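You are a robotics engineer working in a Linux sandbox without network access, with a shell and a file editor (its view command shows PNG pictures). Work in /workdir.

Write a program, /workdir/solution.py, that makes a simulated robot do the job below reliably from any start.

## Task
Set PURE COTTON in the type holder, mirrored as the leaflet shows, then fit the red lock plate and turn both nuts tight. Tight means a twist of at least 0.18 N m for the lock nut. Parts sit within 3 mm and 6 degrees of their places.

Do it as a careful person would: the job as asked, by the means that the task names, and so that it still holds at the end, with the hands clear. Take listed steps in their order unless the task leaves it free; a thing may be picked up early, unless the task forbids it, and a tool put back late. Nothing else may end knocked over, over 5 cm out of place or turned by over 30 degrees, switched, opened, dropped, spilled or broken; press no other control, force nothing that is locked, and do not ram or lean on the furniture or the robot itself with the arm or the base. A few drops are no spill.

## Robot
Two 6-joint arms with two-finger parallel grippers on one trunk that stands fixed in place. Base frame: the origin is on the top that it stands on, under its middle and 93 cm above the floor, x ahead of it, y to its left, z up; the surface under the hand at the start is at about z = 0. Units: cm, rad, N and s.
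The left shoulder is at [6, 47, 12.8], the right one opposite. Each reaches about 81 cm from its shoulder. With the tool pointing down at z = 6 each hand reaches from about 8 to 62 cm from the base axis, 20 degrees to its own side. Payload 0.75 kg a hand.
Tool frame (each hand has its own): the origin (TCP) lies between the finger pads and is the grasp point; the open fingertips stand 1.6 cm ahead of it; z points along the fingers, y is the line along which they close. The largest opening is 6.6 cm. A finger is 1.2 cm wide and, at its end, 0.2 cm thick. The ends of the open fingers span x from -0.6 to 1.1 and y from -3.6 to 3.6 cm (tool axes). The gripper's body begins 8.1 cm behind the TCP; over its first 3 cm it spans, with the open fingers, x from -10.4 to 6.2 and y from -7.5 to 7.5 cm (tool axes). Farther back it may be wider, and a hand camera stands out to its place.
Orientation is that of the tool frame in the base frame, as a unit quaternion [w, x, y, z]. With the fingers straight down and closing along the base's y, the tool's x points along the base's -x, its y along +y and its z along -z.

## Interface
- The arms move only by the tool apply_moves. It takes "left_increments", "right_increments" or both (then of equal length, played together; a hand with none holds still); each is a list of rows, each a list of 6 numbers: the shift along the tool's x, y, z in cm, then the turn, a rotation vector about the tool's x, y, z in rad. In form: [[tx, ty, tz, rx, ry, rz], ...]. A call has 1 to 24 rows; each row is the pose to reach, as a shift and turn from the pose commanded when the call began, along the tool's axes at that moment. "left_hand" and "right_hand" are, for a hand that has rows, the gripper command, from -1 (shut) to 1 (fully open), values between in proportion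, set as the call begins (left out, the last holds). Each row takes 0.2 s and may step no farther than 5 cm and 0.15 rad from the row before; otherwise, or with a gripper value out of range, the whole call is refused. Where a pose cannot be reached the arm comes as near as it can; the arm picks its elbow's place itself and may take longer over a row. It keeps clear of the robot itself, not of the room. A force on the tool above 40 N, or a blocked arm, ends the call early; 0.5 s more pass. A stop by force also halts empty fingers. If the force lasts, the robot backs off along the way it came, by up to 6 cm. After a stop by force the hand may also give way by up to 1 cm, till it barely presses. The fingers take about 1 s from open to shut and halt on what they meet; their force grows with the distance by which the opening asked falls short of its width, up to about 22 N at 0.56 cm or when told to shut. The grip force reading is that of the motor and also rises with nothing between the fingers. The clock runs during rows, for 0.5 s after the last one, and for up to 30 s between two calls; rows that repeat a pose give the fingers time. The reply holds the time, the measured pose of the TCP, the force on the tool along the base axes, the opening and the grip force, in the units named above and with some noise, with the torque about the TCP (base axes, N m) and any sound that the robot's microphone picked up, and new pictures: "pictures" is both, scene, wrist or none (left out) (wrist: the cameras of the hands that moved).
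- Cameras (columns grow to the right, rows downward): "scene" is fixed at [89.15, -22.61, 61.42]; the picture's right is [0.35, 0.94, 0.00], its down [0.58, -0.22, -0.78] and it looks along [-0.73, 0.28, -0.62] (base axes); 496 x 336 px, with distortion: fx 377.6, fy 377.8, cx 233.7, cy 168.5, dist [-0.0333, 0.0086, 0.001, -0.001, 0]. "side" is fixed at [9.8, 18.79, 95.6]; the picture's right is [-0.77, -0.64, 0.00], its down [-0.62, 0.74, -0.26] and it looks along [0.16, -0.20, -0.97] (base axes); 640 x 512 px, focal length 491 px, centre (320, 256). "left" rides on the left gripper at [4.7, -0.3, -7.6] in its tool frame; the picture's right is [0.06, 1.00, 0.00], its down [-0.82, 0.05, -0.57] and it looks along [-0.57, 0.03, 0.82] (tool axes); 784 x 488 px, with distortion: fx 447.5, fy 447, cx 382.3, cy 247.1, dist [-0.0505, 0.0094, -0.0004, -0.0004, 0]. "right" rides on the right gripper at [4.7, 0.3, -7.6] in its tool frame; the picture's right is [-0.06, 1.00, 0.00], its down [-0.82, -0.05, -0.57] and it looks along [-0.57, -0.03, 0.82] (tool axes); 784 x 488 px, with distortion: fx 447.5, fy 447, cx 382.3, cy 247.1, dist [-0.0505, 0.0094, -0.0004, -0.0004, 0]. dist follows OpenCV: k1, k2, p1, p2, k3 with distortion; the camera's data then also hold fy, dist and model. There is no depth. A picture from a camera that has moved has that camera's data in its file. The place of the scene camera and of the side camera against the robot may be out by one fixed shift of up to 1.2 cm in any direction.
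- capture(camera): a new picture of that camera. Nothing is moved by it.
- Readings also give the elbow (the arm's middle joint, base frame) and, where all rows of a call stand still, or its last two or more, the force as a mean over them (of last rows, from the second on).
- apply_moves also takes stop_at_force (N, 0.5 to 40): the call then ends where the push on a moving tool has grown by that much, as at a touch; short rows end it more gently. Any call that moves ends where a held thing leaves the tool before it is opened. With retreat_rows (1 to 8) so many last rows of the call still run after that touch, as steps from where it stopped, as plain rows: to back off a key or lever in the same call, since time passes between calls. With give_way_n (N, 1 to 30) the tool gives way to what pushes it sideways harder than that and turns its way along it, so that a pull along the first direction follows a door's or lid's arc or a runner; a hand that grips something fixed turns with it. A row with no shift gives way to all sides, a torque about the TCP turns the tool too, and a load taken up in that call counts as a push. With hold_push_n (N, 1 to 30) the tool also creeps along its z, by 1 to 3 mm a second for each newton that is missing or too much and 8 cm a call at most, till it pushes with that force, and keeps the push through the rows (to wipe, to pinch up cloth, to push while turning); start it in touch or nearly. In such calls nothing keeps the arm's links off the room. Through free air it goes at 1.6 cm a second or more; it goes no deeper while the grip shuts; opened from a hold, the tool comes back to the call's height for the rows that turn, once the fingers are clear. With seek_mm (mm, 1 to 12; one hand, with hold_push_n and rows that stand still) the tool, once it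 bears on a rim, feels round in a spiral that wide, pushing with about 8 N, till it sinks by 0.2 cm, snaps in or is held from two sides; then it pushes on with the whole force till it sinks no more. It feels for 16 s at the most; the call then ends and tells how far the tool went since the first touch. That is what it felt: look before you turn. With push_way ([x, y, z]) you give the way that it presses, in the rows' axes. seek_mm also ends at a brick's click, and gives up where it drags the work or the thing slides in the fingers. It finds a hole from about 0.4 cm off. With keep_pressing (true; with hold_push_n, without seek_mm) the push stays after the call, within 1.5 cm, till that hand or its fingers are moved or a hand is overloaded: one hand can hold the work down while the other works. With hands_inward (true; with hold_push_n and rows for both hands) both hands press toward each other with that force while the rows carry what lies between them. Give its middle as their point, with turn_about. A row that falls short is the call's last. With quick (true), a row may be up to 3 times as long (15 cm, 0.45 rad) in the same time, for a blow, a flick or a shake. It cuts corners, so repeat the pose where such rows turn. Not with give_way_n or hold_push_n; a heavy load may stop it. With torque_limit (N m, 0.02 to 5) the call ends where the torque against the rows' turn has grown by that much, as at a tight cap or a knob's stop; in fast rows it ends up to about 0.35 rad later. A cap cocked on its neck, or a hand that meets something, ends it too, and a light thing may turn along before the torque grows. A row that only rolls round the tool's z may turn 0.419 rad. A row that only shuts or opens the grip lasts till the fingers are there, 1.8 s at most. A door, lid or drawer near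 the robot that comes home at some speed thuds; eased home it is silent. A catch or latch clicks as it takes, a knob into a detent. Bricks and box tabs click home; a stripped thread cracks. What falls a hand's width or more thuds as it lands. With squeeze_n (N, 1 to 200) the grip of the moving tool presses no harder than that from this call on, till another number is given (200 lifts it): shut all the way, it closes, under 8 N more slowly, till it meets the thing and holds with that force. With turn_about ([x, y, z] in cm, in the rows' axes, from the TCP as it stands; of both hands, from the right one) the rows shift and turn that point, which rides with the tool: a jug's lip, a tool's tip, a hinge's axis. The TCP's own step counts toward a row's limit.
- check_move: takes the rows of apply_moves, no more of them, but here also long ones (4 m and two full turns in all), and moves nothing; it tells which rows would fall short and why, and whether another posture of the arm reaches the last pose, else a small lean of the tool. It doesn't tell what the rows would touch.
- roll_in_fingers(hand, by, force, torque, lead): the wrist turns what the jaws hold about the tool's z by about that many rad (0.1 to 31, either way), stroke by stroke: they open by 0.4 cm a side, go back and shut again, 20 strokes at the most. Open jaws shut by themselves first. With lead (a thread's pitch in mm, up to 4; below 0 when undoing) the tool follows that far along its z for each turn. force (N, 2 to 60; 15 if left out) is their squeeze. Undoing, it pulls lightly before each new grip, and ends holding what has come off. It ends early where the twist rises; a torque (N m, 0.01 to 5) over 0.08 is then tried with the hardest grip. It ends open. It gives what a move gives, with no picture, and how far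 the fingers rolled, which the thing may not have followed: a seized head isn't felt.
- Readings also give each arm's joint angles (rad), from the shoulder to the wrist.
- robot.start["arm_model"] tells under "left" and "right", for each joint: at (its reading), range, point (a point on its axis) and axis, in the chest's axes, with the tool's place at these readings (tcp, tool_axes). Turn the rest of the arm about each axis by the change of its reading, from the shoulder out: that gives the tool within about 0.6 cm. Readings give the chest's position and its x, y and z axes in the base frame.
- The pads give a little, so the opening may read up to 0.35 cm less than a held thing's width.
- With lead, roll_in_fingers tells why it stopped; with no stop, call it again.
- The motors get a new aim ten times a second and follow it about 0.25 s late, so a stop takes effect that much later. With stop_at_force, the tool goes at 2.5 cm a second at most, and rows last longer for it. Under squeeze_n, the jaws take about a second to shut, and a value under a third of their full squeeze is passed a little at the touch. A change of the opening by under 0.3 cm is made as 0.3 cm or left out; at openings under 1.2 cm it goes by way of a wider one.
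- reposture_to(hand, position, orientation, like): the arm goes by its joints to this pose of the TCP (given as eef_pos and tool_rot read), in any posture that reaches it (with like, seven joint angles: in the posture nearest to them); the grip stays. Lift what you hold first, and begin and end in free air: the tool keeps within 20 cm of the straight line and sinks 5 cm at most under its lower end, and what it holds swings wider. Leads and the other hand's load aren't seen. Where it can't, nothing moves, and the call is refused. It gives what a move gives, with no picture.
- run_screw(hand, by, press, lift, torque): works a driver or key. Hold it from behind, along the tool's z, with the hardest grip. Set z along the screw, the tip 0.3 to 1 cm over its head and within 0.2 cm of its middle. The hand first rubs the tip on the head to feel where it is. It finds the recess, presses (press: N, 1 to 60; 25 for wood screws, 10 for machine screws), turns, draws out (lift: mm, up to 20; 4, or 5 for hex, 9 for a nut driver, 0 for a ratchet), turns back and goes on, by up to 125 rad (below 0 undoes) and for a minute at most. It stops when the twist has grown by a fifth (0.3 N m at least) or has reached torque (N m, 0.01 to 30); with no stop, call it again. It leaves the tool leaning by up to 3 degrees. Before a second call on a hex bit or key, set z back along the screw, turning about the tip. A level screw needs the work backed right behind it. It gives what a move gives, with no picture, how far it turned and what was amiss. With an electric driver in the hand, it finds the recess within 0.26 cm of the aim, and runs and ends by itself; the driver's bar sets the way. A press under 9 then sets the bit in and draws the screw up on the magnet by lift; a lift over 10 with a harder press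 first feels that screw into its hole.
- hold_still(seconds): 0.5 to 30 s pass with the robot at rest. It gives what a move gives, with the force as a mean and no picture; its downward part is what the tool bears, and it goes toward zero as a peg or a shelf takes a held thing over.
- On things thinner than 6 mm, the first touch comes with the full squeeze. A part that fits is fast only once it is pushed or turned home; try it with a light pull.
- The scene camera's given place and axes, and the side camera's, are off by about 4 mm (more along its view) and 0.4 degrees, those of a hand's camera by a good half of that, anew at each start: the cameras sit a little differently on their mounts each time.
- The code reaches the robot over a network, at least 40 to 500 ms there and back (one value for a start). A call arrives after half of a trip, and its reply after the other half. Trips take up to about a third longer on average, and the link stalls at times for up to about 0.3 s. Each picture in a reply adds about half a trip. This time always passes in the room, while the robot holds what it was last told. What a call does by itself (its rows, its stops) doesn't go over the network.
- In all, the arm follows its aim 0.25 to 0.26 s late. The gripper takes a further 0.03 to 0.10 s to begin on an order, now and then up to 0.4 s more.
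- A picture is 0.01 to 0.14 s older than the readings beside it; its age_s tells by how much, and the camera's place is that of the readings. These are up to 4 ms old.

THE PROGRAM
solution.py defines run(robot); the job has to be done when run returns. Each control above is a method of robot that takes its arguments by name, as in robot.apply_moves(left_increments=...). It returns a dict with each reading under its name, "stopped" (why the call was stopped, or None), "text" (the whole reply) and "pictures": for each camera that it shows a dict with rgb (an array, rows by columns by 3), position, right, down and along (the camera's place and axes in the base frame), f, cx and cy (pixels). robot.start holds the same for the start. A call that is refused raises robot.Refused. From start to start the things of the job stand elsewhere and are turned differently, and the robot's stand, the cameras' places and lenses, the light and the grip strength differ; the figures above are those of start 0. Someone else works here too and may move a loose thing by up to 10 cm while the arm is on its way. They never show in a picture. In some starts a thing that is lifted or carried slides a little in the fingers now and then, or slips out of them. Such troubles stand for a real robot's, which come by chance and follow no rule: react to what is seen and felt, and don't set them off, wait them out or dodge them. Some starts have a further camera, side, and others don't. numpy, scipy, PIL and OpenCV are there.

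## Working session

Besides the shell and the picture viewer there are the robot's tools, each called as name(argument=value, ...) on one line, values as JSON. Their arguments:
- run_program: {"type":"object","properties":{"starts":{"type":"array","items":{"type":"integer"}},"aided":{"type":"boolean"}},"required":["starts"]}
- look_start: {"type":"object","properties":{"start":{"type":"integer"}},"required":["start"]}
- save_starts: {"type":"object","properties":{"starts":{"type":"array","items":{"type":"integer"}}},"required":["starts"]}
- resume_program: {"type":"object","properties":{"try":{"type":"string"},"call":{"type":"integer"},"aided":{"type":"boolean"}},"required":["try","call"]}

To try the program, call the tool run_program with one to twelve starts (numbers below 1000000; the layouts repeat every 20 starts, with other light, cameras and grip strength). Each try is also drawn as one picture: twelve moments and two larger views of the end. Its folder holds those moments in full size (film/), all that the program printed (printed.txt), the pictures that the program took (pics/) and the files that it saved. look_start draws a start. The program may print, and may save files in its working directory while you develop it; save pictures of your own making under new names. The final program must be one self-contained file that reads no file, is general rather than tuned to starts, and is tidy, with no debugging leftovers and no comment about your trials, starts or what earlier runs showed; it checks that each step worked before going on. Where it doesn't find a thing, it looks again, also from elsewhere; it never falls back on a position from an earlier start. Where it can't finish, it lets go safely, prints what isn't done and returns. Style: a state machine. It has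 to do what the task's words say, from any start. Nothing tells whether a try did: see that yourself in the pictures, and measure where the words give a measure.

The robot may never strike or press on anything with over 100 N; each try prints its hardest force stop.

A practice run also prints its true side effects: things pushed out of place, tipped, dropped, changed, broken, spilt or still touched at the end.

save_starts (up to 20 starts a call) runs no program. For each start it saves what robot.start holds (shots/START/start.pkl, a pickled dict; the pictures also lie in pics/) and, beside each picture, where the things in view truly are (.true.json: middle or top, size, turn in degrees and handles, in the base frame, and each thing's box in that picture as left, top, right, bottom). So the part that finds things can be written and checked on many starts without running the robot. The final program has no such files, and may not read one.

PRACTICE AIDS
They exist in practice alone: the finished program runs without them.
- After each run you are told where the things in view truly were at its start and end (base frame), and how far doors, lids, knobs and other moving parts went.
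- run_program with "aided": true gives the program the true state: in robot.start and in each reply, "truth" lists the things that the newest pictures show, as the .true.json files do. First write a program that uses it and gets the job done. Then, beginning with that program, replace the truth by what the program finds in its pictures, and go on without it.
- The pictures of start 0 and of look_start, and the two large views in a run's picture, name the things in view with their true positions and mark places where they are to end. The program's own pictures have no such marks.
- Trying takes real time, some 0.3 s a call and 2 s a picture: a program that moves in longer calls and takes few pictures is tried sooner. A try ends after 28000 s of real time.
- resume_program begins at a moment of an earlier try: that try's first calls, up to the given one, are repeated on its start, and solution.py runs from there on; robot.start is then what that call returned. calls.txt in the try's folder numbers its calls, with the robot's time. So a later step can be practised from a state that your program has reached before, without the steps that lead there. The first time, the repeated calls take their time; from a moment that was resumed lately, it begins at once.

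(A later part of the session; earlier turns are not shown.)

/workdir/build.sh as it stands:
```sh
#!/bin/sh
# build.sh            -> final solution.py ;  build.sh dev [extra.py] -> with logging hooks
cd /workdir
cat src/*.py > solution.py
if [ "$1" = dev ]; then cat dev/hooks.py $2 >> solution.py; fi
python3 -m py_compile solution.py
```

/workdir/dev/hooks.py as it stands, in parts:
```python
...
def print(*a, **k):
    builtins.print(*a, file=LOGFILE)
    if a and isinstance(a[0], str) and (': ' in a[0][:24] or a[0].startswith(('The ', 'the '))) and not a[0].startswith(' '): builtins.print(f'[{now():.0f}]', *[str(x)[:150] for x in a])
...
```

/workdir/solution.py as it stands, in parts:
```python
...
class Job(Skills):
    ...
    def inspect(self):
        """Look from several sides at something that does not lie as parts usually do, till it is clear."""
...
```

run_program(starts=[200,201,202,203,204,205,206,207,208,209])

```text
start 200: the program ran to its end; ended at 1304 s after 643 calls; force stops 0; side effects: none; picture: runs/035_start200/film.png
truly, at the start (base frame, cm): type holder middle [26.1, -6.6, 2.7], turned 83.0 degrees; diamond type middle [20.3, 20.9, 1.1], turned 166.0 degrees; letter e type middle [36.6, -12.0, 2.3], turned -56.0 degrees; letter r type middle [51.8, 9.3, 1.1], turned 84.0 degrees; letter u type middle [35.3, -7.8, 2.3], turned 149.0 degrees; letter p type middle [43.5, 14.7, 2.3], turned -13.0 degrees; diamond type middle [34.8, 2.5, 2.3], turned 118.0 degrees; letter n type middle [34.4, 7.8, 2.3], turned -156.0 degrees; letter o type middle [21.1, 13.5, 2.3], turned 174.0 degrees; letter t type middle [46.6, -23.5, 2.3], turned 113.0 degrees; letter t type middle [27.5, 14.6, 2.3], turned 131.0 degrees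; letter o type middle [38.7, -25.2, 2.3], turned 28.0 degrees; letter c type middle [17.5, -0.8, 2.3], turned 150.0 degrees; lock plate middle [46.0, 1.1, 1.6], turned 17.0 degrees; lock nut middle [45.2, -8.9, 1.8], turned -105.0 degrees; lock nut middle [32.2, -23.1, 1.8], turned 40.0 degrees
truly, at the end (base frame, cm): type holder middle [26.0, -6.9, 2.7], turned 83.0 degrees; diamond type middle [24.0, -4.3, 3.3], turned 83.0 degrees; letter e type middle [23.2, -11.6, 3.3], turned 83.0 degrees; letter r type middle [23.4, -9.9, 3.3], turned 83.0 degrees; letter u type middle [23.6, -8.0, 3.3], turned 83.0 degrees; letter p type middle [23.8, -6.2, 3.3], turned 83.0 degrees; diamond type middle [22.9, -13.4, 3.3], turned 83.0 degrees; letter n type middle [27.4, -14.0, 3.3], turned -97.0 degrees; letter o type middle [27.6, -12.1, 3.3], turned 83.0 degrees; letter t type middle [28.0, -8.5, 3.3], turned 83.0 degrees; letter t type middle [27.8, -10.2, 3.3], turned 83.0 degrees; letter o type middle [28.2, -6.7, 3.3], turned 83.0 degrees; letter c type middle [28.5, -4.7, 3.3], turned 83.0 degrees; lock plate middle [26.6, -0.7, 2.5], turned 84.0 degrees; lock nut middle [29.6, 0.0, 3.6], turned -116.0 degrees; lock nut middle [24.0, 0.6, 3.6], turned 115.0 degrees
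The type is set, the plate is fitted and both nuts are tight.

start 201: the program ran to its end; ended at 1190 s after 549 calls; force stops 0; side effects: none; picture: runs/035_start201/film.png
truly, at the start (base frame, cm): type holder middle [34.0, 0.6, 2.7], turned -90.0 degrees; diamond type middle [46.0, 18.9, 2.3], turned -52.0 degrees; letter e type middle [43.3, -9.3, 2.3], turned -107.0 degrees; letter r type middle [18.5, 4.8, 0.9], turned -109.0 degrees; letter u type middle [49.9, -18.8, 2.3], turned -112.0 degrees; letter p type middle [23.4, 1.7, 2.3], turned 53.0 degrees; diamond type middle [44.0, 13.6, 2.3], turned 40.0 degrees; letter n type middle [51.5, 9.1, 2.3], turned 13.0 degrees; letter o type middle [49.5, -8.1, 2.3], turned -76.0 degrees; letter t type middle [53.6, -2.9, 2.3], turned 85.0 degrees; letter t type middle [35.7, 14.5, 2.3], turned 171.0 degrees; letter o type middle [23.4, -16.4, 2.3], turned 175.0 degrees; letter c type middle [23.3, 13.4, 2.3], turned -159.0 degrees; lock plate middle [44.5, 1.7, 1.6], turned 90.0 degrees; lock nut middle [34.3, -20.7, 1.8], turned 2.0 degrees; lock nut middle [23.8, -6.4, 1.8], turned -126.0 degrees
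truly, at the end (base frame, cm): type holder middle [33.9, 0.9, 2.7], turned -91.0 degrees; diamond type middle [36.2, -1.4, 3.3], turned 90.0 degrees; letter e type middle [36.3, 5.9, 3.3], turned -91.0 degrees; letter r type middle [36.3, 4.2, 3.3], turned -91.0 degrees; letter u type middle [36.2, 2.3, 3.3], turned -91.0 degrees; letter p type middle [36.2, 0.5, 3.3], turned -91.0 degrees; diamond type middle [36.3, 7.7, 3.3], turned 89.0 degrees; letter n type middle [31.8, 7.9, 3.3], turned 89.0 degrees; letter o type middle [31.8, 5.9, 3.3], turned -91.0 degrees; letter t type middle [31.7, 2.4, 3.3], turned -91.0 degrees; letter t type middle [31.8, 4.0, 3.3], turned -91.0 degrees; letter o type middle [31.7, 0.5, 3.3], turned 89.0 degrees; letter c type middle [31.7, -1.5, 3.3], turned -91.0 degrees; lock plate middle [33.8, -5.2, 2.5], turned -91.0 degrees; lock nut middle [31.0, -6.2, 3.6], turned 17.0 degrees; lock nut middle [36.6, -6.3, 3.6], turned -158.0 degrees
The type is set, the plate is fitted and both nuts are tight.

start 202: the program ran to its end; ended at 955 s after 527 calls; force stops 0; side effects: none; picture: runs/035_start202/film.png
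truly, at the start (base frame, cm): type holder middle [21.8, 0.4, 2.7], turned 98.0 degrees; diamond type middle [38.2, -7.9, 2.3], turned -51.0 degrees; letter e type middle [31.1, -14.8, 2.3], turned 51.0 degrees; letter r type middle [41.2, -2.2, 2.3], turned 49.0 degrees; letter u type middle [24.7, -13.8, 2.3], turned -61.0 degrees; letter p type middle [49.2, -3.9, 2.3], turned 126.0 degrees; diamond type middle [48.5, -17.4, 2.3], turned -128.0 degrees; letter n type middle [45.5, 0.2, 2.3], turned 80.0 degrees; letter o type middle [46.9, 15.2, 2.3], turned 38.0 degrees; letter t type middle [52.1, -9.2, 2.3], turned 162.0 degrees; letter t type middle [34.1, -7.8, 2.3], turned -54.0 degrees; letter o type middle [22.0, -18.1, 2.3], turned 58.0 degrees; letter c type middle [30.7, 18.2, 2.3], turned -70.0 degrees; lock plate middle [36.1, 6.5, 1.6], turned -94.0 degrees; lock nut middle [39.8, 19.2, 1.8], turned 119.0 degrees; lock nut middle [49.4, 21.2, 1.8], turned 128.0 degrees
truly, at the end (base frame, cm): type holder middle [22.0, 0.2, 2.7], turned 97.0 degrees; diamond type middle [20.6, -6.9, 3.3], turned -83.0 degrees; letter e type middle [20.3, -5.0, 3.3], turned 97.0 degrees; letter r type middle [20.1, -3.3, 3.3], turned 97.0 degrees; letter u type middle [19.9, -1.5, 3.3], turned 97.0 degrees; letter p type middle [19.7, 0.3, 3.3], turned 97.0 degrees; diamond type middle [19.4, 2.2, 3.3], turned -83.0 degrees; letter n type middle [25.0, -6.4, 3.3], turned 97.0 degrees; letter o type middle [24.8, -4.5, 3.3], turned -83.0 degrees; letter t type middle [24.4, -0.9, 3.3], turned 97.0 degrees; letter t type middle [24.5, -2.6, 3.3], turned 97.0 degrees; letter o type middle [24.1, 0.9, 3.3], turned 97.0 degrees; letter c type middle [23.9, 2.9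, 3.3], turned 97.0 degrees; lock plate middle [21.3, 6.3, 2.5], turned 97.0 degrees; lock nut middle [23.9, 7.7, 3.6], turned 119.0 degrees; lock nut middle [18.3, 7.0, 3.6], turned 127.0 degrees
The type is set, the plate is fitted and both nuts are tight.

start 203: the program ran to its end; ended at 1363 s after 683 calls; force stops 0; side effects: none; picture: runs/035_start203/film.png
truly, at the start (base frame, cm): type holder middle [32.8, 5.9, 2.7], turned -176.0 degrees; diamond type middle [42.1, -8.1, 2.3], turned -175.0 degrees; letter e type middle [37.8, -2.1, 2.3], turned 109.0 degrees; letter r type middle [46.7, 1.0, 2.3], turned -140.0 degrees; letter u type middle [50.7, -15.7, 2.3], turned 120.0 degrees; letter p type middle [35.5, -13.7, 2.3], turned -105.0 degrees; diamond type middle [43.9, -18.7, 2.3], turned -26.0 degrees; letter n type middle [28.8, -22.3, 2.3], turned -68.0 degrees; letter o type middle [22.9, 17.5, 2.3], turned 115.0 degrees; letter t type middle [18.5, -20.8, 0.8], turned -177.0 degrees; letter t type middle [18.4, 24.3, 1.1], turned -111.0 degrees; letter o type middle [51.3, 4.1, 2.3], turned -103.0 degrees; letter c type middle [30.8, -10.8, 2.3], turned 162.0 degrees; lock plate middle [50.4, 11.6, 1.6], turned -99.0 degrees; lock nut middle [48.0, -9.7, 1.8], turned 46.0 degrees; lock nut middle [20.1, 6.6, 1.1], turned -137.0 degrees
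truly, at the end (base frame, cm): type holder middle [32.9, 5.0, 2.7], turned -172.0 degrees; diamond type middle [30.9, 2.5, 3.3], turned -172.0 degrees; letter e type middle [38.1, 3.5, 3.3], turned -172.0 degrees; letter r type middle [36.5, 3.2, 3.3], turned -172.0 degrees; letter u type middle [34.6, 3.0, 3.3], turned -172.0 degrees; letter p type middle [32.8, 2.7, 3.3], turned -172.0 degrees; diamond type middle [40.0, 3.7, 3.3], turned 8.0 degrees; letter n type middle [39.5, 8.1, 3.3], turned 8.0 degrees; letter o type middle [32.1, 7.1, 3.3], turned -172.0 degrees; letter t type middle [34.0, 7.4, 3.3], turned -172.0 degrees; letter t type middle [35.7, 7.6, 3.3], turned -172.0 degrees; letter o type middle [37.5, 7.9, 3.3], turned -172.0 degrees; letter c type middle [30.2, 6.9, 3.3], turned -173.0 degrees; lock plate middle [26.8, 4.2, 2.5], turned -172.0 degrees; lock nut middle [26.1, 1.3, 3.6], turned 103.0 degrees; lock nut middle [25.4, 6.8, 3.6], turned -112.0 degrees
The type is set, the plate is fitted and both nuts are tight.

start 204: the program ran to its end; ended at 1086 s after 589 calls; force stops 0; side effects: none; picture: runs/035_start204/film.png
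truly, at the start (base frame, cm): type holder middle [34.0, 0.6, 2.7], turned -90.0 degrees; diamond type middle [42.1, 13.5, 2.3], turned 96.0 degrees; letter e type middle [23.6, -25.5, 1.1], turned 0.0 degrees; letter r type middle [36.3, 17.5, 2.3], turned -102.0 degrees; letter u type middle [22.0, -14.4, 2.3], turned -19.0 degrees; letter p type middle [49.9, -16.6, 2.3], turned -38.0 degrees; diamond type middle [45.2, -13.2, 2.3], turned -139.0 degrees; letter n type middle [44.5, -18.7, 2.3], turned -13.0 degrees; letter o type middle [45.6, 21.5, 2.3], turned 110.0 degrees; letter t type middle [43.7, 4.4, 2.3], turned 45.0 degrees; letter t type middle [50.7, 15.8, 2.3], turned 161.0 degrees; letter o type middle [24.4, -8.2, 2.3], turned 164.0 degrees; letter c type middle [34.5, -12.8, 2.3], turned -118.0 degrees; lock plate middle [20.2, 22.2, 1.3], turned -6.0 degrees; lock nut middle [26.3, -4.2, 1.8], turned -96.0 degrees; lock nut middle [24.2, 7.0, 1.8], turned -100.0 degrees
truly, at the end (base frame, cm): type holder middle [33.8, 0.5, 2.7], turned -91.0 degrees; diamond type middle [36.2, 7.3, 3.3], turned 89.0 degrees; letter e type middle [36.2, 5.5, 3.3], turned -91.0 degrees; letter r type middle [36.1, 3.8, 3.3], turned -91.0 degrees; letter u type middle [36.1, 1.9, 3.3], turned -91.0 degrees; letter p type middle [36.0, 0.1, 3.3], turned -91.0 degrees; diamond type middle [36.0, -1.8, 3.3], turned -91.0 degrees; letter n type middle [31.8, 7.5, 3.3], turned -91.0 degrees; letter o type middle [31.5, 0.1, 3.3], turned -91.0 degrees; letter t type middle [31.7, 3.7, 3.3], turned -91.0 degrees; letter t type middle [31.6, 2.0, 3.3], turned -91.0 degrees; letter o type middle [31.7, 5.5, 3.3], turned 89.0 degrees; letter c type middle [31.5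, -1.8, 3.3], turned -92.0 degrees; lock plate middle [33.7, -5.6, 2.5], turned -91.0 degrees; lock nut middle [30.8, -6.6, 3.6], turned -107.0 degrees; lock nut middle [36.4, -6.7, 3.6], turned -170.0 degrees
The type is set, the plate is fitted and both nuts are tight.

start 205: the program ran to its end; ended at 1309 s after 609 calls; force stops 0; side effects: none; picture: runs/035_start205/film.png
truly, at the start (base frame, cm): type holder middle [29.0, -4.4, 2.7], turned -90.0 degrees; diamond type middle [42.3, 17.7, 2.3], turned -155.0 degrees; letter e type middle [48.5, -11.3, 2.3], turned 129.0 degrees; letter r type middle [31.7, 9.6, 2.3], turned -21.0 degrees; letter u type middle [25.8, -21.8, 2.3], turned -22.0 degrees; letter p type middle [47.7, 10.0, 2.3], turned 25.0 degrees; diamond type middle [38.3, -13.4, 2.3], turned 162.0 degrees; letter n type middle [16.5, -24.9, 2.3], turned -161.0 degrees; letter o type middle [13.9, 5.6, 1.0], turned 149.0 degrees; letter t type middle [18.1, -15.6, 2.3], turned -175.0 degrees; letter t type middle [18.4, 0.0, 2.3], turned -38.0 degrees; letter o type middle [22.8, 13.7, 2.3], turned -78.0 degrees; letter c type middle [41.1, 11.4, 2.3], turned 107.0 degrees; lock plate middle [40.1, 1.4, 1.6], turned -95.0 degrees; lock nut middle [32.4, 14.1, 1.8], turned 43.0 degrees; lock nut middle [47.3, -2.7, 1.8], turned 178.0 degrees
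truly, at the end (base frame, cm): type holder middle [28.6, -3.8, 2.7], turned -92.0 degrees; diamond type middle [30.8, -6.4, 3.3], turned -93.0 degrees; letter e type middle [31.1, 1.1, 3.3], turned -92.0 degrees; letter r type middle [31.0, -0.6, 3.3], turned -92.0 degrees; letter u type middle [31.0, -2.5, 3.3], turned -92.0 degrees; letter p type middle [30.9, -4.3, 3.3], turned -92.0 degrees; diamond type middle [31.2, 2.9, 3.3], turned 88.0 degrees; letter n type middle [26.7, 3.2, 3.3], turned -92.0 degrees; letter o type middle [26.4, -4.2, 3.3], turned 88.0 degrees; letter t type middle [26.4, -2.4, 3.3], turned -92.0 degrees; letter t type middle [26.5, -0.7, 3.3], turned -92.0 degrees; letter o type middle [26.6, 1.2, 3.3], turned -92.0 degrees; letter c type middle [26.3, -6.2, 3.3], turned -92.0 degrees; lock plate middle [28.4, -10.0, 2.5], turned -92.0 degrees; lock nut middle [31.2, -11.1, 3.6], turned -96.0 degrees; lock nut middle [25.6, -10.9, 3.6], turned -104.0 degrees
go_down: the fingers do not get down to the part
set_part: the lock nut has not gone in
set_part: the lock nut does not go in
The type is set, the plate is fitted and both nuts are tight.

start 206: the program ran to its end; ended at 1471 s after 730 calls; force stops 0; side effects: none; picture: runs/035_start206/film.png
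truly, at the start (base frame, cm): type holder middle [39.1, -6.1, 2.7], turned -96.0 degrees; diamond type middle [23.8, -0.7, 2.3], turned 30.0 degrees; letter e type middle [52.3, -16.7, 2.3], turned -24.0 degrees; letter r type middle [29.0, 19.2, 2.3], turned 39.0 degrees; letter u type middle [23.1, -21.8, 2.3], turned -14.0 degrees; letter p type middle [55.9, -5.8, 0.9], turned 72.0 degrees; diamond type middle [47.7, -11.4, 2.3], turned 97.0 degrees; letter n type middle [18.3, -17.0, 1.1], turned -70.0 degrees; letter o type middle [42.3, 9.9, 2.3], turned -62.0 degrees; letter t type middle [30.6, -10.9, 2.3], turned -31.0 degrees; letter t type middle [33.4, 14.3, 2.3], turned 66.0 degrees; letter o type middle [49.1, -6.2, 2.3], turned 123.0 degrees; letter c type middle [26.1, 5.8, 2.3], turned 113.0 degrees; lock plate middle [50.9, 10.3, 1.6], turned 177.0 degrees; lock nut middle [43.9, 20.6, 1.8], turned 98.0 degrees; lock nut middle [48.6, 19.3, 1.8], turned -154.0 degrees
truly, at the end (base frame, cm): type holder middle [38.7, -5.5, 2.7], turned -99.0 degrees; diamond type middle [40.5, -8.3, 3.3], turned 81.0 degrees; letter e type middle [41.7, -0.9, 3.3], turned -99.0 degrees; letter r type middle [41.4, -2.6, 3.3], turned -99.0 degrees; letter u type middle [41.1, -4.5, 3.3], turned -98.0 degrees; letter p type middle [40.8, -6.4, 3.3], turned -99.0 degrees; diamond type middle [41.9, 0.9, 3.3], turned 81.0 degrees; letter n type middle [37.5, 1.7, 3.3], turned -99.0 degrees; letter o type middle [36.4, -5.6, 3.3], turned -99.0 degrees; letter t type middle [36.9, -2.1, 3.3], turned -99.0 degrees; letter t type middle [36.7, -3.8, 3.3], turned -99.0 degrees; letter o type middle [37.2, -0.3, 3.3], turned 81.0 degrees; letter c type middle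 [36.1, -7.6, 3.3], turned -99.0 degrees; lock plate middle [37.7, -11.6, 2.5], turned -99.0 degrees; lock nut middle [34.8, -12.2, 3.6], turned -28.0 degrees; lock nut middle [40.3, -13.1, 3.6], turned 120.0 degrees
pick: the part was not gripped
the lock nut does not sit in its place
The type is set, the plate is fitted and both nuts are tight.

start 207: the program ran to its end; ended at 667 s after 415 calls; force stops 0; side effects: none; picture: runs/035_start207/film.png
truly, at the start (base frame, cm): type holder middle [29.0, -4.4, 2.7], turned -90.0 degrees; diamond type middle [18.1, 0.7, 2.3], turned 166.0 degrees; letter e type middle [30.3, -30.0, 0.8], turned -83.0 degrees; letter r type middle [13.6, 17.1, 0.9], turned 83.0 degrees; letter u type middle [41.0, -19.4, 2.3], turned 55.0 degrees; letter p type middle [19.9, 16.3, 2.3], turned 117.0 degrees; diamond type middle [35.0, -16.7, 2.3], turned 113.0 degrees; letter n type middle [20.6, -15.7, 2.3], turned -108.0 degrees; letter o type middle [40.2, -13.9, 2.3], turned 57.0 degrees; letter t type middle [39.9, -27.3, 2.3], turned 23.0 degrees; letter t type middle [47.9, 12.3, 2.3], turned 34.0 degrees; letter o type middle [18.8, 11.2, 2.3], turned 68.0 degrees; letter c type middle [39.3, 15.1, 2.3], turned -36.0 degrees; lock plate middle [27.8, 12.2, 1.6], turned -175.0 degrees; lock nut middle [37.6, -7.8, 1.8], turned -172.0 degrees; lock nut middle [47.2, -3.4, 1.8], turned -30.0 degrees
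truly, at the end (base frame, cm): type holder middle [29.0, -4.3, 2.7], turned -90.0 degrees; diamond type middle [31.2, 2.6, 3.3], turned -90.0 degrees; letter e type middle [31.2, 0.7, 3.3], turned -90.0 degrees; letter r type middle [13.6, 17.1, 0.9], turned 83.0 degrees; letter u type middle [41.0, -19.4, 2.3], turned 55.0 degrees; letter p type middle [19.9, 16.3, 2.3], turned 117.0 degrees; diamond type middle [35.0, -16.7, 2.3], turned 113.0 degrees; letter n type middle [26.7, 2.6, 3.3], turned -90.0 degrees; letter o type middle [26.7, -4.8, 3.3], turned 90.0 degrees; letter t type middle [26.8, -2.9, 3.3], turned -90.0 degrees; letter t type middle [26.7, -1.2, 3.3], turned -90.0 degrees; letter o type middle [26.7, 0.7, 3.3], turned 90.0 degrees; letter c type middle [26.7, -6.7, 3.3], turned -90.0 degrees; lock plate middle [27.8, 12.2, 1.6], turned -175.0 degrees; lock nut middle [37.6, -7.8, 1.8], turned -172.0 degrees; lock nut middle [47.2, -3.4, 1.8], turned -30.0 degrees
set_part: the T has not gone in
approach: the right arm was stopped: out of reach
approach: the right arm was stopped: out of reach
recover: the right arm was stopped: out of reach
recover: the right arm was stopped: out of reach
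recover: the right arm was stopped: out of reach
recover: the right arm was stopped: out of reach
recover: the right arm was stopped: out of reach
recover: the right arm was stopped: out of reach
recover: the right arm was stopped: out of reach
recover: the right arm was stopped: out of reach
recover: the right arm was stopped: out of reach
recover: the right arm was stopped: out of reach
recover: the right arm was stopped: out of reach
recover: the right arm was stopped: out of reach
recover: the right arm was stopped: out of reach
recover: the right arm was stopped: out of reach
recover: the right arm was stopped: out of reach
recover: the right arm was stopped: out of reach
recover: the right arm was stopped: out of reach
recover: the right arm was stopped: out of reach
recover: the right arm was stopped: out of reach
recover: the right arm was stopped: out of reach
recover: the right arm was stopped: out of reach
recover: the right arm was stopped: out of reach
recover: the right arm was stopped: out of reach
recover: the right arm was stopped: out of reach
recover: the right arm was stopped: out of reach
recover: the right arm was stopped: out of reach
recover: the right arm was stopped: out of reach
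recover: the right arm was stopped: out of reach
finish: the right arm was stopped: out of reach
Not done: the R is not in its place; the U is not in its place; the P is not in its place; the diamond is not in its place; the lock plate is not in its place; the lock nut is not in its place; the lock nut is not in its place.

start 208: the program ran to its end; ended at 984 s after 566 calls; force stops 0; side effects: none; picture: runs/035_start208/film.png
truly, at the start (base frame, cm): type holder middle [29.0, -4.4, 2.7], turned -90.0 degrees; diamond type middle [36.9, -14.7, 2.3], turned -7.0 degrees; letter e type middle [48.2, -12.2, 2.3], turned 42.0 degrees; letter r type middle [18.3, -1.3, 2.3], turned -72.0 degrees; letter u type middle [13.2, -11.8, 1.1], turned 77.0 degrees; letter p type middle [47.1, -6.4, 2.3], turned 63.0 degrees; diamond type middle [13.3, -23.6, 1.1], turned -119.0 degrees; letter n type middle [21.9, -21.6, 2.3], turned 129.0 degrees; letter o type middle [24.7, 11.2, 2.3], turned 47.0 degrees; letter t type middle [43.1, -20.3, 2.3], turned 56.0 degrees; letter t type middle [40.5, 17.1, 2.3], turned -101.0 degrees; letter o type middle [28.8, -30.1, 1.1], turned 148.0 degrees; letter c type middle [13.4, -4.8, 0.9], turned -177.0 degrees; lock plate middle [43.0, 2.1, 1.6], turned -54.0 degrees; lock nut middle [20.3, -11.8, 1.8], turned 159.0 degrees; lock nut middle [30.7, -23.3, 1.8], turned 95.0 degrees
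truly, at the end (base frame, cm): type holder middle [28.9, -3.9, 2.7], turned -91.0 degrees; diamond type middle [31.3, 2.9, 3.3], turned 89.0 degrees; letter e type middle [31.3, 1.1, 3.3], turned -91.0 degrees; letter r type middle [31.2, -0.6, 3.3], turned -91.0 degrees; letter u type middle [13.2, -11.8, 1.1], turned 77.0 degrees; letter p type middle [47.1, -6.4, 2.3], turned 63.0 degrees; diamond type middle [13.3, -23.6, 1.1], turned -119.0 degrees; letter n type middle [26.9, 3.1, 3.3], turned 89.0 degrees; letter o type middle [26.8, 1.1, 3.3], turned 89.0 degrees; letter t type middle [26.8, -0.7, 3.3], turned -91.0 degrees; letter t type middle [26.7, -2.4, 3.3], turned -91.0 degrees; letter o type middle [26.7, -4.3, 3.3], turned 89.0 degrees; letter c type middle [26.6, -6.2, 3.3], turned -91.0 degrees; lock plate middle [43.0, 2.1, 1.6], turned -54.0 degrees; lock nut middle [20.3, -11.8, 1.8], turned 159.0 degrees; lock nut middle [30.7, -23.3, 1.8], turned 95.0 degrees
set_part: the R slipped out of the right hand
pick: the O slipped out of the right hand
inspect: the left arm was stopped: out of reach
approach: the left arm was stopped: out of reach
approach: the left arm was stopped: out of reach
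approach: the left arm was stopped: out of reach
approach: the left arm was stopped: out of reach
approach: the left arm was stopped: out of reach
approach: the left arm was stopped: out of reach
approach: the left arm was stopped: out of reach
approach: the left arm was stopped: out of reach
approach: the left arm was stopped: out of reach
approach: the left arm was stopped: out of reach
recover: the left arm was stopped: out of reach
recover: the left arm was stopped: out of reach
recover: the left arm was stopped: out of reach
recover: the left arm was stopped: out of reach
recover: the left arm was stopped: out of reach
recover: the left arm was stopped: out of reach
recover: the left arm was stopped: out of reach
recover: the left arm was stopped: out of reach
recover: the left arm was stopped: out of reach
recover: the left arm was stopped: out of reach
recover: the left arm was stopped: out of reach
recover: the left arm was stopped: out of reach
recover: the left arm was stopped: out of reach
recover: the left arm was stopped: out of reach
recover: the left arm was stopped: out of reach
recover: the left arm was stopped: out of reach
recover: the left arm was stopped: out of reach
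recover: the left arm was stopped: out of reach
finish: the left arm was stopped: out of reach
Not done: the U is not in its place; the P is not in its place; the diamond is not in its place; the lock plate is not in its place; the lock nut is not in its place; the lock nut is not in its place.

start 209: the program ran to its end; ended at 1846 s after 979 calls; force stops 0; side effects: none; picture: runs/035_start209/film.png
truly, at the start (base frame, cm): type holder middle [34.0, 0.6, 2.7], turned -90.0 degrees; diamond type middle [37.0, 19.2, 2.3], turned 178.0 degrees; letter e type middle [26.5, 1.7, 2.3], turned 134.0 degrees; letter r type middle [55.6, 12.1, 0.9], turned -103.0 degrees; letter u type middle [28.1, -15.7, 2.3], turned 75.0 degrees; letter p type middle [18.8, -9.3, 1.1], turned -90.0 degrees; diamond type middle [47.0, -21.3, 2.3], turned 7.0 degrees; letter n type middle [23.8, -6.0, 2.3], turned 65.0 degrees; letter o type middle [22.3, 1.1, 2.3], turned 172.0 degrees; letter t type middle [38.8, -21.8, 2.3], turned 72.0 degrees; letter t type middle [53.6, -0.3, 2.3], turned 15.0 degrees; letter o type middle [33.7, -21.8, 2.3], turned 10.0 degrees; letter c type middle [22.7, 20.4, 2.3], turned 116.0 degrees; lock plate middle [45.9, 3.0, 1.6], turned -107.0 degrees; lock nut middle [31.7, 14.3, 1.8], turned 8.0 degrees; lock nut middle [35.4, -16.1, 1.8], turned -97.0 degrees
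truly, at the end (base frame, cm): type holder middle [33.9, 1.5, 2.7], turned -91.0 degrees; diamond type middle [36.3, 8.3, 3.3], turned -91.0 degrees; letter e type middle [36.2, 6.5, 3.3], turned -91.0 degrees; letter r type middle [36.2, 4.8, 3.3], turned -91.0 degrees; letter u type middle [36.1, 2.9, 3.3], turned -91.0 degrees; letter p type middle [36.1, 1.0, 3.3], turned -90.0 degrees; diamond type middle [36.1, -0.9, 3.3], turned 89.0 degrees; letter n type middle [31.7, 8.5, 3.3], turned 89.0 degrees; letter o type middle [31.7, 6.5, 3.3], turned -91.0 degrees; letter t type middle [31.7, 4.7, 3.3], turned -91.0 degrees; letter t type middle [31.7, 3.0, 3.3], turned -91.0 degrees; letter o type middle [31.6, 1.1, 3.3], turned 89.0 degrees; letter c type middle [31.6, -0.8, 3.3], turned -91.0 degrees; lock plate middle [33.7, -4.6, 2.5], turned -92.0 degrees; lock nut middle [30.9, -5.6, 3.6], turned 29.0 degrees; lock nut middle [36.5, -5.7, 3.6], turned 63.0 degrees
the T does not sit in its place
inspect: the left arm was stopped: out of reach
inspect: the left arm was stopped: out of reach
inspect: the left arm was stopped: stopped in row 14 (left hand): the arm was blocked; the commanded pose is now the measured one
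inspect: the left arm was stopped: out of reach
pick: the lock plate slipped out of the left hand
set_part: the lock nut slipped out of the right hand
The type is set, the plate is fitted and both nuts are tight.
```

```bash
cd /workdir/runs/035_start207; ls; wc calls.txt; cat printed.txt | head -5; sed -n 365,415p calls.txt | cut -c1-260
```

```text
calls.txt
film
film.png
pics
printed.txt
solution.py
 415 1660 9467 calls.txt
set_part: the T has not gone in
approach: the right arm was stopped: out of reach
approach: the right arm was stopped: out of reach
recover: the right arm was stopped: out of reach
recover: the right arm was stopped: out of reach
365 608.9 s apply_moves
366 609.7 s apply_moves
367 610.9 s apply_moves
368 612.0 s apply_moves
369 612.9 s apply_moves
370 614.0 s apply_moves
371 615.2 s apply_moves
372 616.0 s apply_moves
373 617.2 s apply_moves
374 618.4 s apply_moves
375 619.2 s apply_moves
376 620.4 s apply_moves
377 621.5 s apply_moves
378 622.4 s apply_moves
379 623.5 s apply_moves
380 624.7 s apply_moves
381 625.5 s apply_moves
382 626.7 s apply_moves
383 627.9 s apply_moves
384 628.7 s apply_moves
385 629.9 s apply_moves
386 631.0 s apply_moves
387 631.9 s apply_moves
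388 633.0 s apply_moves
389 634.2 s apply_moves
390 635.0 s apply_moves
391 636.2 s apply_moves
392 637.4 s apply_moves
393 638.2 s apply_moves
394 639.4 s apply_moves
395 640.5 s apply_moves
396 641.4 s apply_moves
397 642.5 s apply_moves
398 643.7 s apply_moves
399 644.5 s apply_moves
400 645.7 s apply_moves
401 646.8 s apply_moves
402 647.6 s apply_moves
403 648.8 s apply_moves
404 650.0 s apply_moves
405 650.8 s apply_moves
406 652.0 s apply_moves
407 653.1 s apply_moves
408 654.0 s apply_moves
409 655.1 s apply_moves
410 656.3 s apply_moves
411 657.1 s apply_moves
412 658.3 s apply_moves
413 659.1 s apply_moves
414 664.5 s apply_moves
415 667.3 s apply_moves
```

View /workdir/runs/035_start207/film.png

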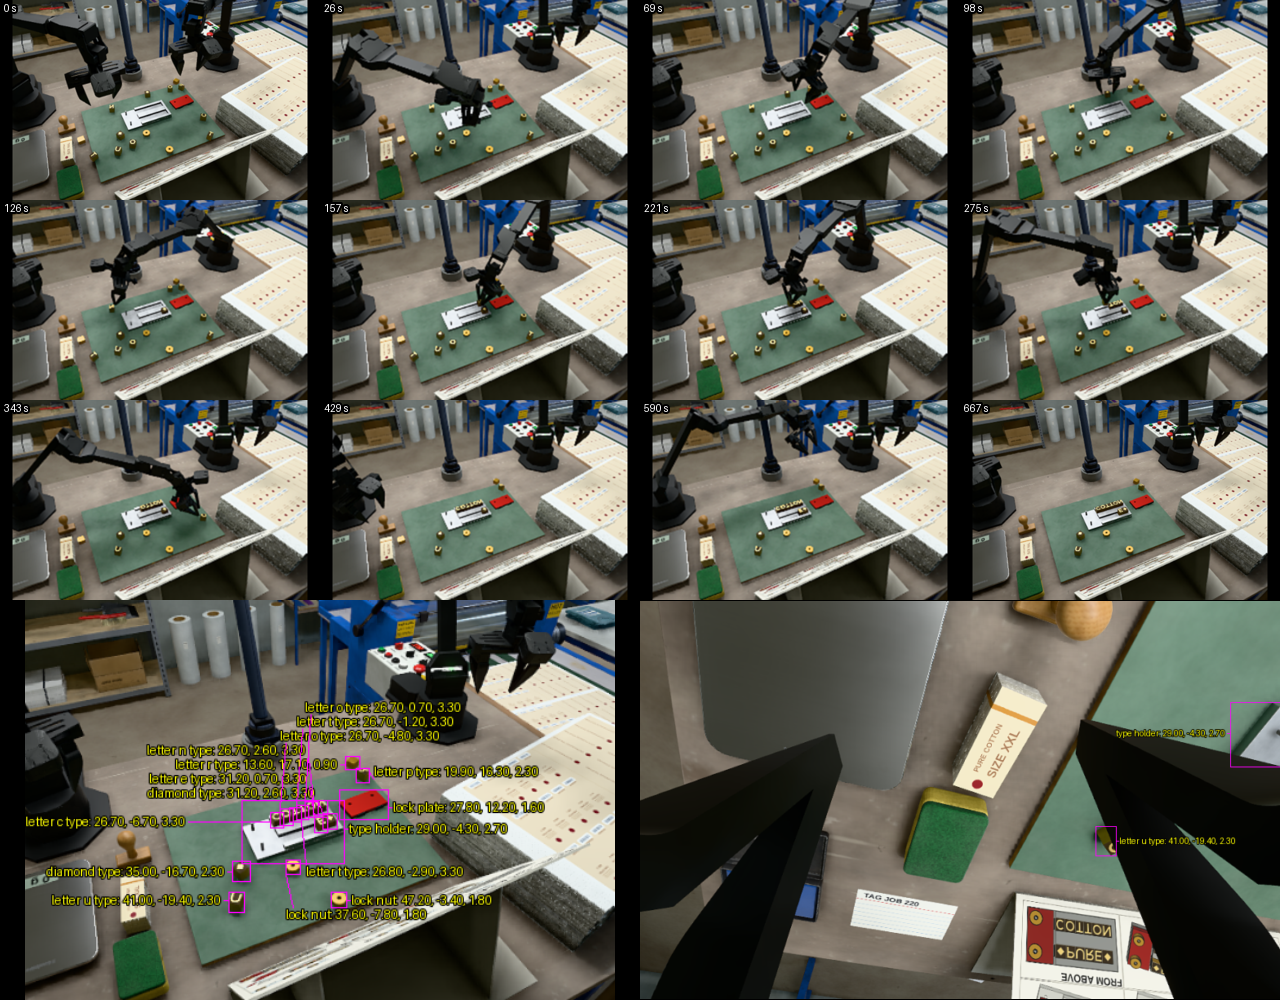

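```bash
cd /workdir/runs/035_start207; sed -n 312,332p calls.txt; cd ../035_start208; wc -l calls.txt; sed -n 470,515p calls.txt | tr '\n' ';'
```

```text
312 534.3 s apply_moves
313 534.3 s capture
314 537.1 s apply_moves
315 539.1 s apply_moves
316 541.5 s apply_moves
317 541.5 s capture
318 544.9 s apply_moves
319 545.0 s capture
320 550.7 s apply_moves
321 551.6 s apply_moves
322 551.7 s capture
323 558.4 s apply_moves
324 559.5 s apply_moves
325 560.7 s apply_moves
326 562.7 s apply_moves
327 568.3 s apply_moves
328 569.5 s apply_moves
329 570.6 s apply_moves
330 571.5 s apply_moves
331 572.7 s apply_moves
332 573.8 s apply_moves
566 calls.txt
470 854.5 s apply_moves;471 860.1 s apply_moves;472 860.9 s apply_moves;473 860.9 s capture;474 866.5 s apply_moves;475 867.7 s apply_moves;476 867.7 s capture;477 871.9 s apply_moves;478 872.0 s capture;479 876.6 s apply_moves;480 877.7 s apply_moves;481 878.9 s apply_moves;482 880.5 s apply_moves;483 881.6 s apply_moves;484 882.8 s apply_moves;485 884.1 s apply_moves;486 885.3 s apply_moves;487 886.5 s apply_moves;488 887.9 s apply_moves;489 889.0 s apply_moves;490 890.1 s apply_moves;491 892.1 s apply_moves;492 897.9 s apply_moves;493 899.0 s apply_moves;494 900.2 s apply_moves;495 901.4 s apply_moves;496 902.9 s apply_moves;497 904.1 s apply_moves;498 905.2 s apply_moves;499 906.6 s apply_moves;500 907.8 s apply_moves;501 908.9 s apply_moves;502 910.3 s apply_moves;503 911.5 s apply_moves;504 912.6 s apply_moves;505 914.0 s apply_moves;506 915.1 s apply_moves;507 916.3 s apply_moves;508 917.7 s apply_moves;509 918.8 s apply_moves;510 920.0 s apply_moves;511 920.8 s apply_moves;512 921.9 s apply_moves;513 923.1 s apply_moves;514 923.9 s apply_moves;515 925.0 s apply_moves;
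```

View /workdir/runs/035_start208/film.png

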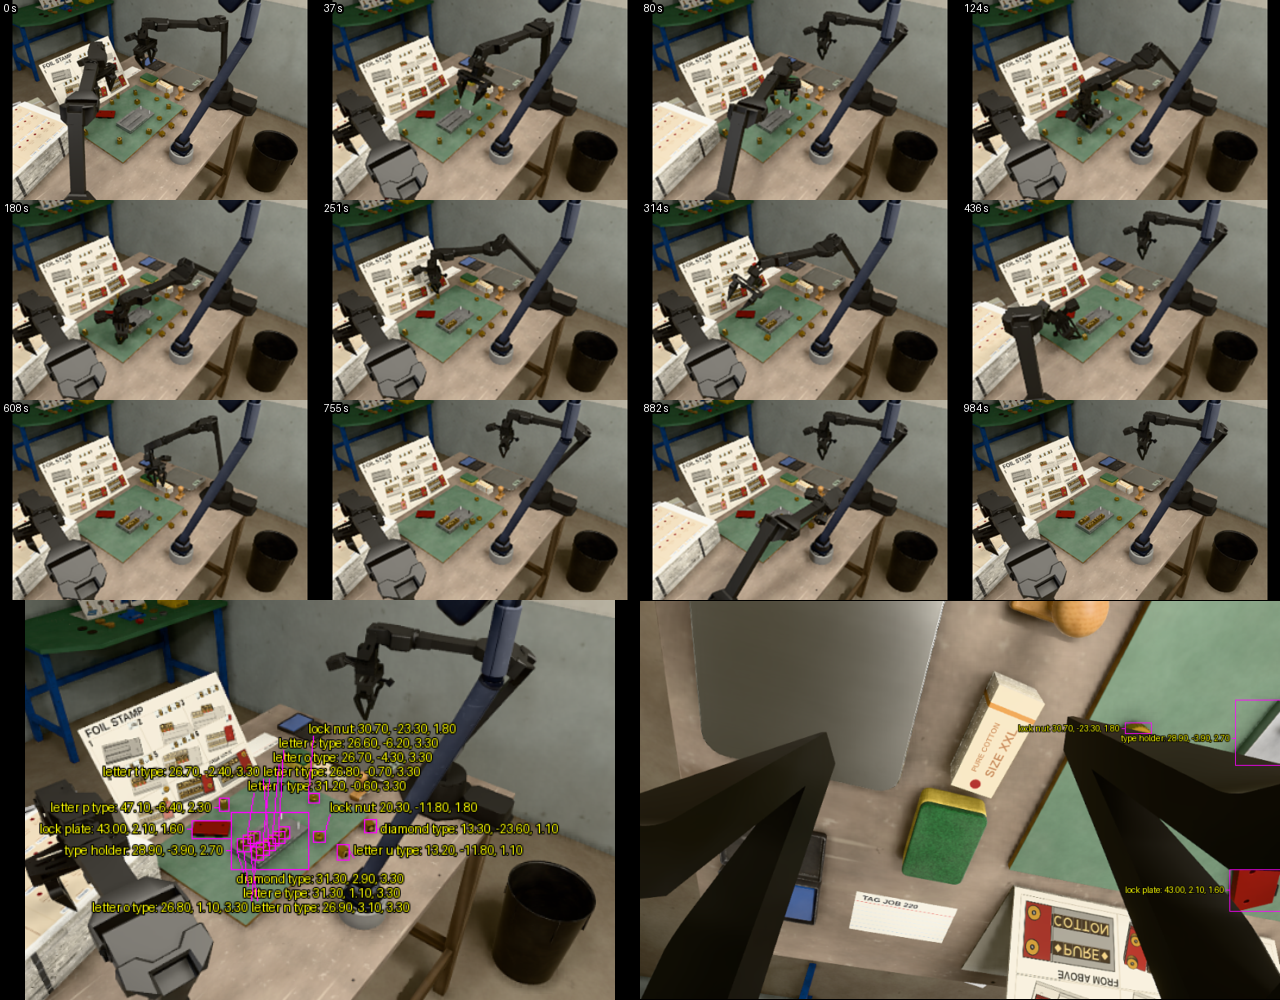

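```bash
cd /workdir; cat > dev/probe1.py <<'E'

def run(robot):
    print(robot.start['text'])
    for side in ('left','right'):
        r=robot.check_move(**{side+'_increments':[[0,0,0,0,0,0],[0,0,-4,0,0,0]]})
        print(side, r if not isinstance(r,dict) else {k:v for k,v in r.items() if k!='pictures'})
E
cp dev/probe1.py solution.py
```

```text
(no output)
```

resume_program(try="035_start207", call=323)

```text
start 207: the program ran to its end; ended at 558 s after 2 calls; force stops 0; side effects: none; picture: runs/036_start207/film.png
truly, at the start (base frame, cm): type holder middle [29.0, -4.4, 2.7], turned -90.0 degrees; diamond type middle [18.1, 0.7, 2.3], turned 166.0 degrees; letter e type middle [30.3, -30.0, 0.8], turned -83.0 degrees; letter r type middle [13.6, 17.1, 0.9], turned 83.0 degrees; letter u type middle [41.0, -19.4, 2.3], turned 55.0 degrees; letter p type middle [19.9, 16.3, 2.3], turned 117.0 degrees; diamond type middle [35.0, -16.7, 2.3], turned 113.0 degrees; letter n type middle [20.6, -15.7, 2.3], turned -108.0 degrees; letter o type middle [40.2, -13.9, 2.3], turned 57.0 degrees; letter t type middle [39.9, -27.3, 2.3], turned 23.0 degrees; letter t type middle [47.9, 12.3, 2.3], turned 34.0 degrees; letter o type middle [18.8, 11.2, 2.3], turned 68.0 degrees; letter c type middle [39.3, 15.1, 2.3], turned -36.0 degrees; lock plate middle [27.8, 12.2, 1.6], turned -175.0 degrees; lock nut middle [37.6, -7.8, 1.8], turned -172.0 degrees; lock nut middle [47.2, -3.4, 1.8], turned -30.0 degrees
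truly, at the end (base frame, cm): type holder middle [29.0, -4.3, 2.7], turned -90.0 degrees; diamond type middle [31.2, 2.6, 3.3], turned -90.0 degrees; letter e type middle [31.2, 0.7, 3.3], turned -90.0 degrees; letter r type middle [13.6, 17.1, 0.9], turned 83.0 degrees; letter u type middle [41.0, -19.4, 2.3], turned 55.0 degrees; letter p type middle [19.9, 16.3, 2.3], turned 117.0 degrees; diamond type middle [35.0, -16.7, 2.3], turned 113.0 degrees; letter n type middle [26.7, 2.6, 3.3], turned -90.0 degrees; letter o type middle [26.7, -4.8, 3.3], turned 90.0 degrees; letter t type middle [26.8, -2.9, 3.3], turned -90.0 degrees; letter t type middle [26.7, -1.2, 3.3], turned -90.0 degrees; letter o type middle [26.7, 0.7, 3.3], turned 90.0 degrees; letter c type middle [26.7, -6.7, 3.3], turned -90.0 degrees; lock plate middle [27.8, 12.2, 1.6], turned -175.0 degrees; lock nut middle [37.6, -7.8, 1.8], turned -172.0 degrees; lock nut middle [47.2, -3.4, 1.8], turned -30.0 degrees
time: 558.4
left_eef_pos: [26.58, 41.14, 22.0]
left_tool_rot: [-0.012, 0.182, 0.983, -0.016]
left_contact_force: [0.5, -0.3, 1.1]
left_wrist_torque: [0.01, 0.01, 0.05]
left_finger_gap: 6.59
left_grip_force: 0.1
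left_joint angles: [0.246, -0.466, 0.0, 2.047, 0.033, 1.583, -0.122]
left_elbow: [-1.9, 49.0, 42.3]
right_eef_pos: [10.9, 15.22, 10.35]
right_tool_rot: [0.324, -0.328, 0.885, 0.06]
right_contact_force: [-0.9, 12.4, 3.5]
right_wrist_torque: [-0.29, 0.06, -0.19]
right_finger_gap: 6.59
right_grip_force: 0.0
right_joint angles: [1.674, 0.84, 0.0, 0.812, -0.639, 1.243, 1.098]
right_elbow: [3.3, -20.79, 28.4]
right hand out of reach, approached as far as the arm can: row 9 (row 9: the arm would meet the robot's body; short by 0.6 cm and 0.14 rad)
right joints allow a turn about the tool's z of: [1.92, -1.047]
chest position: [-0.0, -0.01, 12.8]
chest axes: [[1.0, 0.0, 0.0], [0.0, 1.0, 0.0], [0.0, 0.0, 1.0]]
left {'stopped': None, 'text': 'every row is in reach', 'every row is in reach': ''}
right {'stopped': None, 'text': "right hand would fall short: row 2 (row 2: the arm would meet the robot's body; short by 4.0 cm and 0.0 rad; another posture of the arm reaches the last pose)", 'right hand would fall short': "row 2 (row 2: the arm would meet the robot's body; short by 4.0 cm and 0.0 rad; another posture of the arm reaches the last pose)"}
```

```bash
cd /workdir; ./build.sh; cmp solution.py backups/final_a.py && echo restored
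cat dev/lib.py | head -40; cd runs/035_start209; awk '{t=$2; if (NR>1) printf "%s:%s(%.1f)%s ", $1, t, t-p, ($4=="capture"?"C":""); p=t}' calls.txt | fold -w 4000 | head -c 100; ls pics | head -5; ls pics | wc -l
```

```text
restored
import glob,pickle,sys,time
exec(''.join(open(f).read() for f in sorted(glob.glob('/workdir/src/*.py'))))
np.set_printoptions(precision=2,suppress=True,linewidth=170)
def load(s): return pickle.load(open(f'/workdir/shots/{s}/start.pkl','rb'))
def views(run):
    L=pickle.load(open(f'/workdir/runs/{run}/log.pkl','rb'))
    for tag,c,r in L:
        for h,p in r.get('pictures',{}).items():
            v=View(p); v.tag=tag; v.cmd=c; v.r=r; v.h=h; yield v
def draw(v,cam,bodies,im=None,col=(0,0,255),sc=1):
    if im is None: im=cv2.resize(v.rgb[:,:,::-1],None,fx=sc,fy=sc,interpolation=cv2.INTER_CUBIC)
    for b in bodies:
        for p in visible_edges(v,cam,b,bodies)[1]:
            p=(p+.5)*sc-.5; cv2.circle(im,(int(p[0]*16),int(p[1]*16)),16,col,-1,cv2.LINE_AA,4)
    return im
def sheet(ims,cols,out='a',sc=1):
    ims=[cv2.resize(i,None,fx=sc,fy=sc,interpolation=cv2.INTER_AREA) for i in ims]
    H=max(i.shape[0] for i in ims);W=max(i.shape[1] for i in ims)
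    ims=[cv2.copyMakeBorder(i,0,H-i.shape[0],0,W-i.shape[1],0) for i in ims]
    while len(ims)%cols: ims.append(ims[0]*0)
    cv2.imwrite(f'/workdir/view/{out}.png',np.vstack([np.hstack(ims[i:i+cols]) for i in range(0,len(ims),cols)]))
def label(im,t,at=(4,14)):
    im=np.ascontiguousarray(im); cv2.putText(im,str(t),at,0,.5,(0,255,255),1); return im
2:6.8(3.4) 3:6.9(0.1)C 4:10.0(3.1) 5:10.1(0.1)C 6:13.6(3.5) 7:13.7(0.1)C 8:16.5(2.8) 9:16.6(0.1)C 10000_left.json
000_left.png
000_right.json
000_right.png
000_scene.json
532
```

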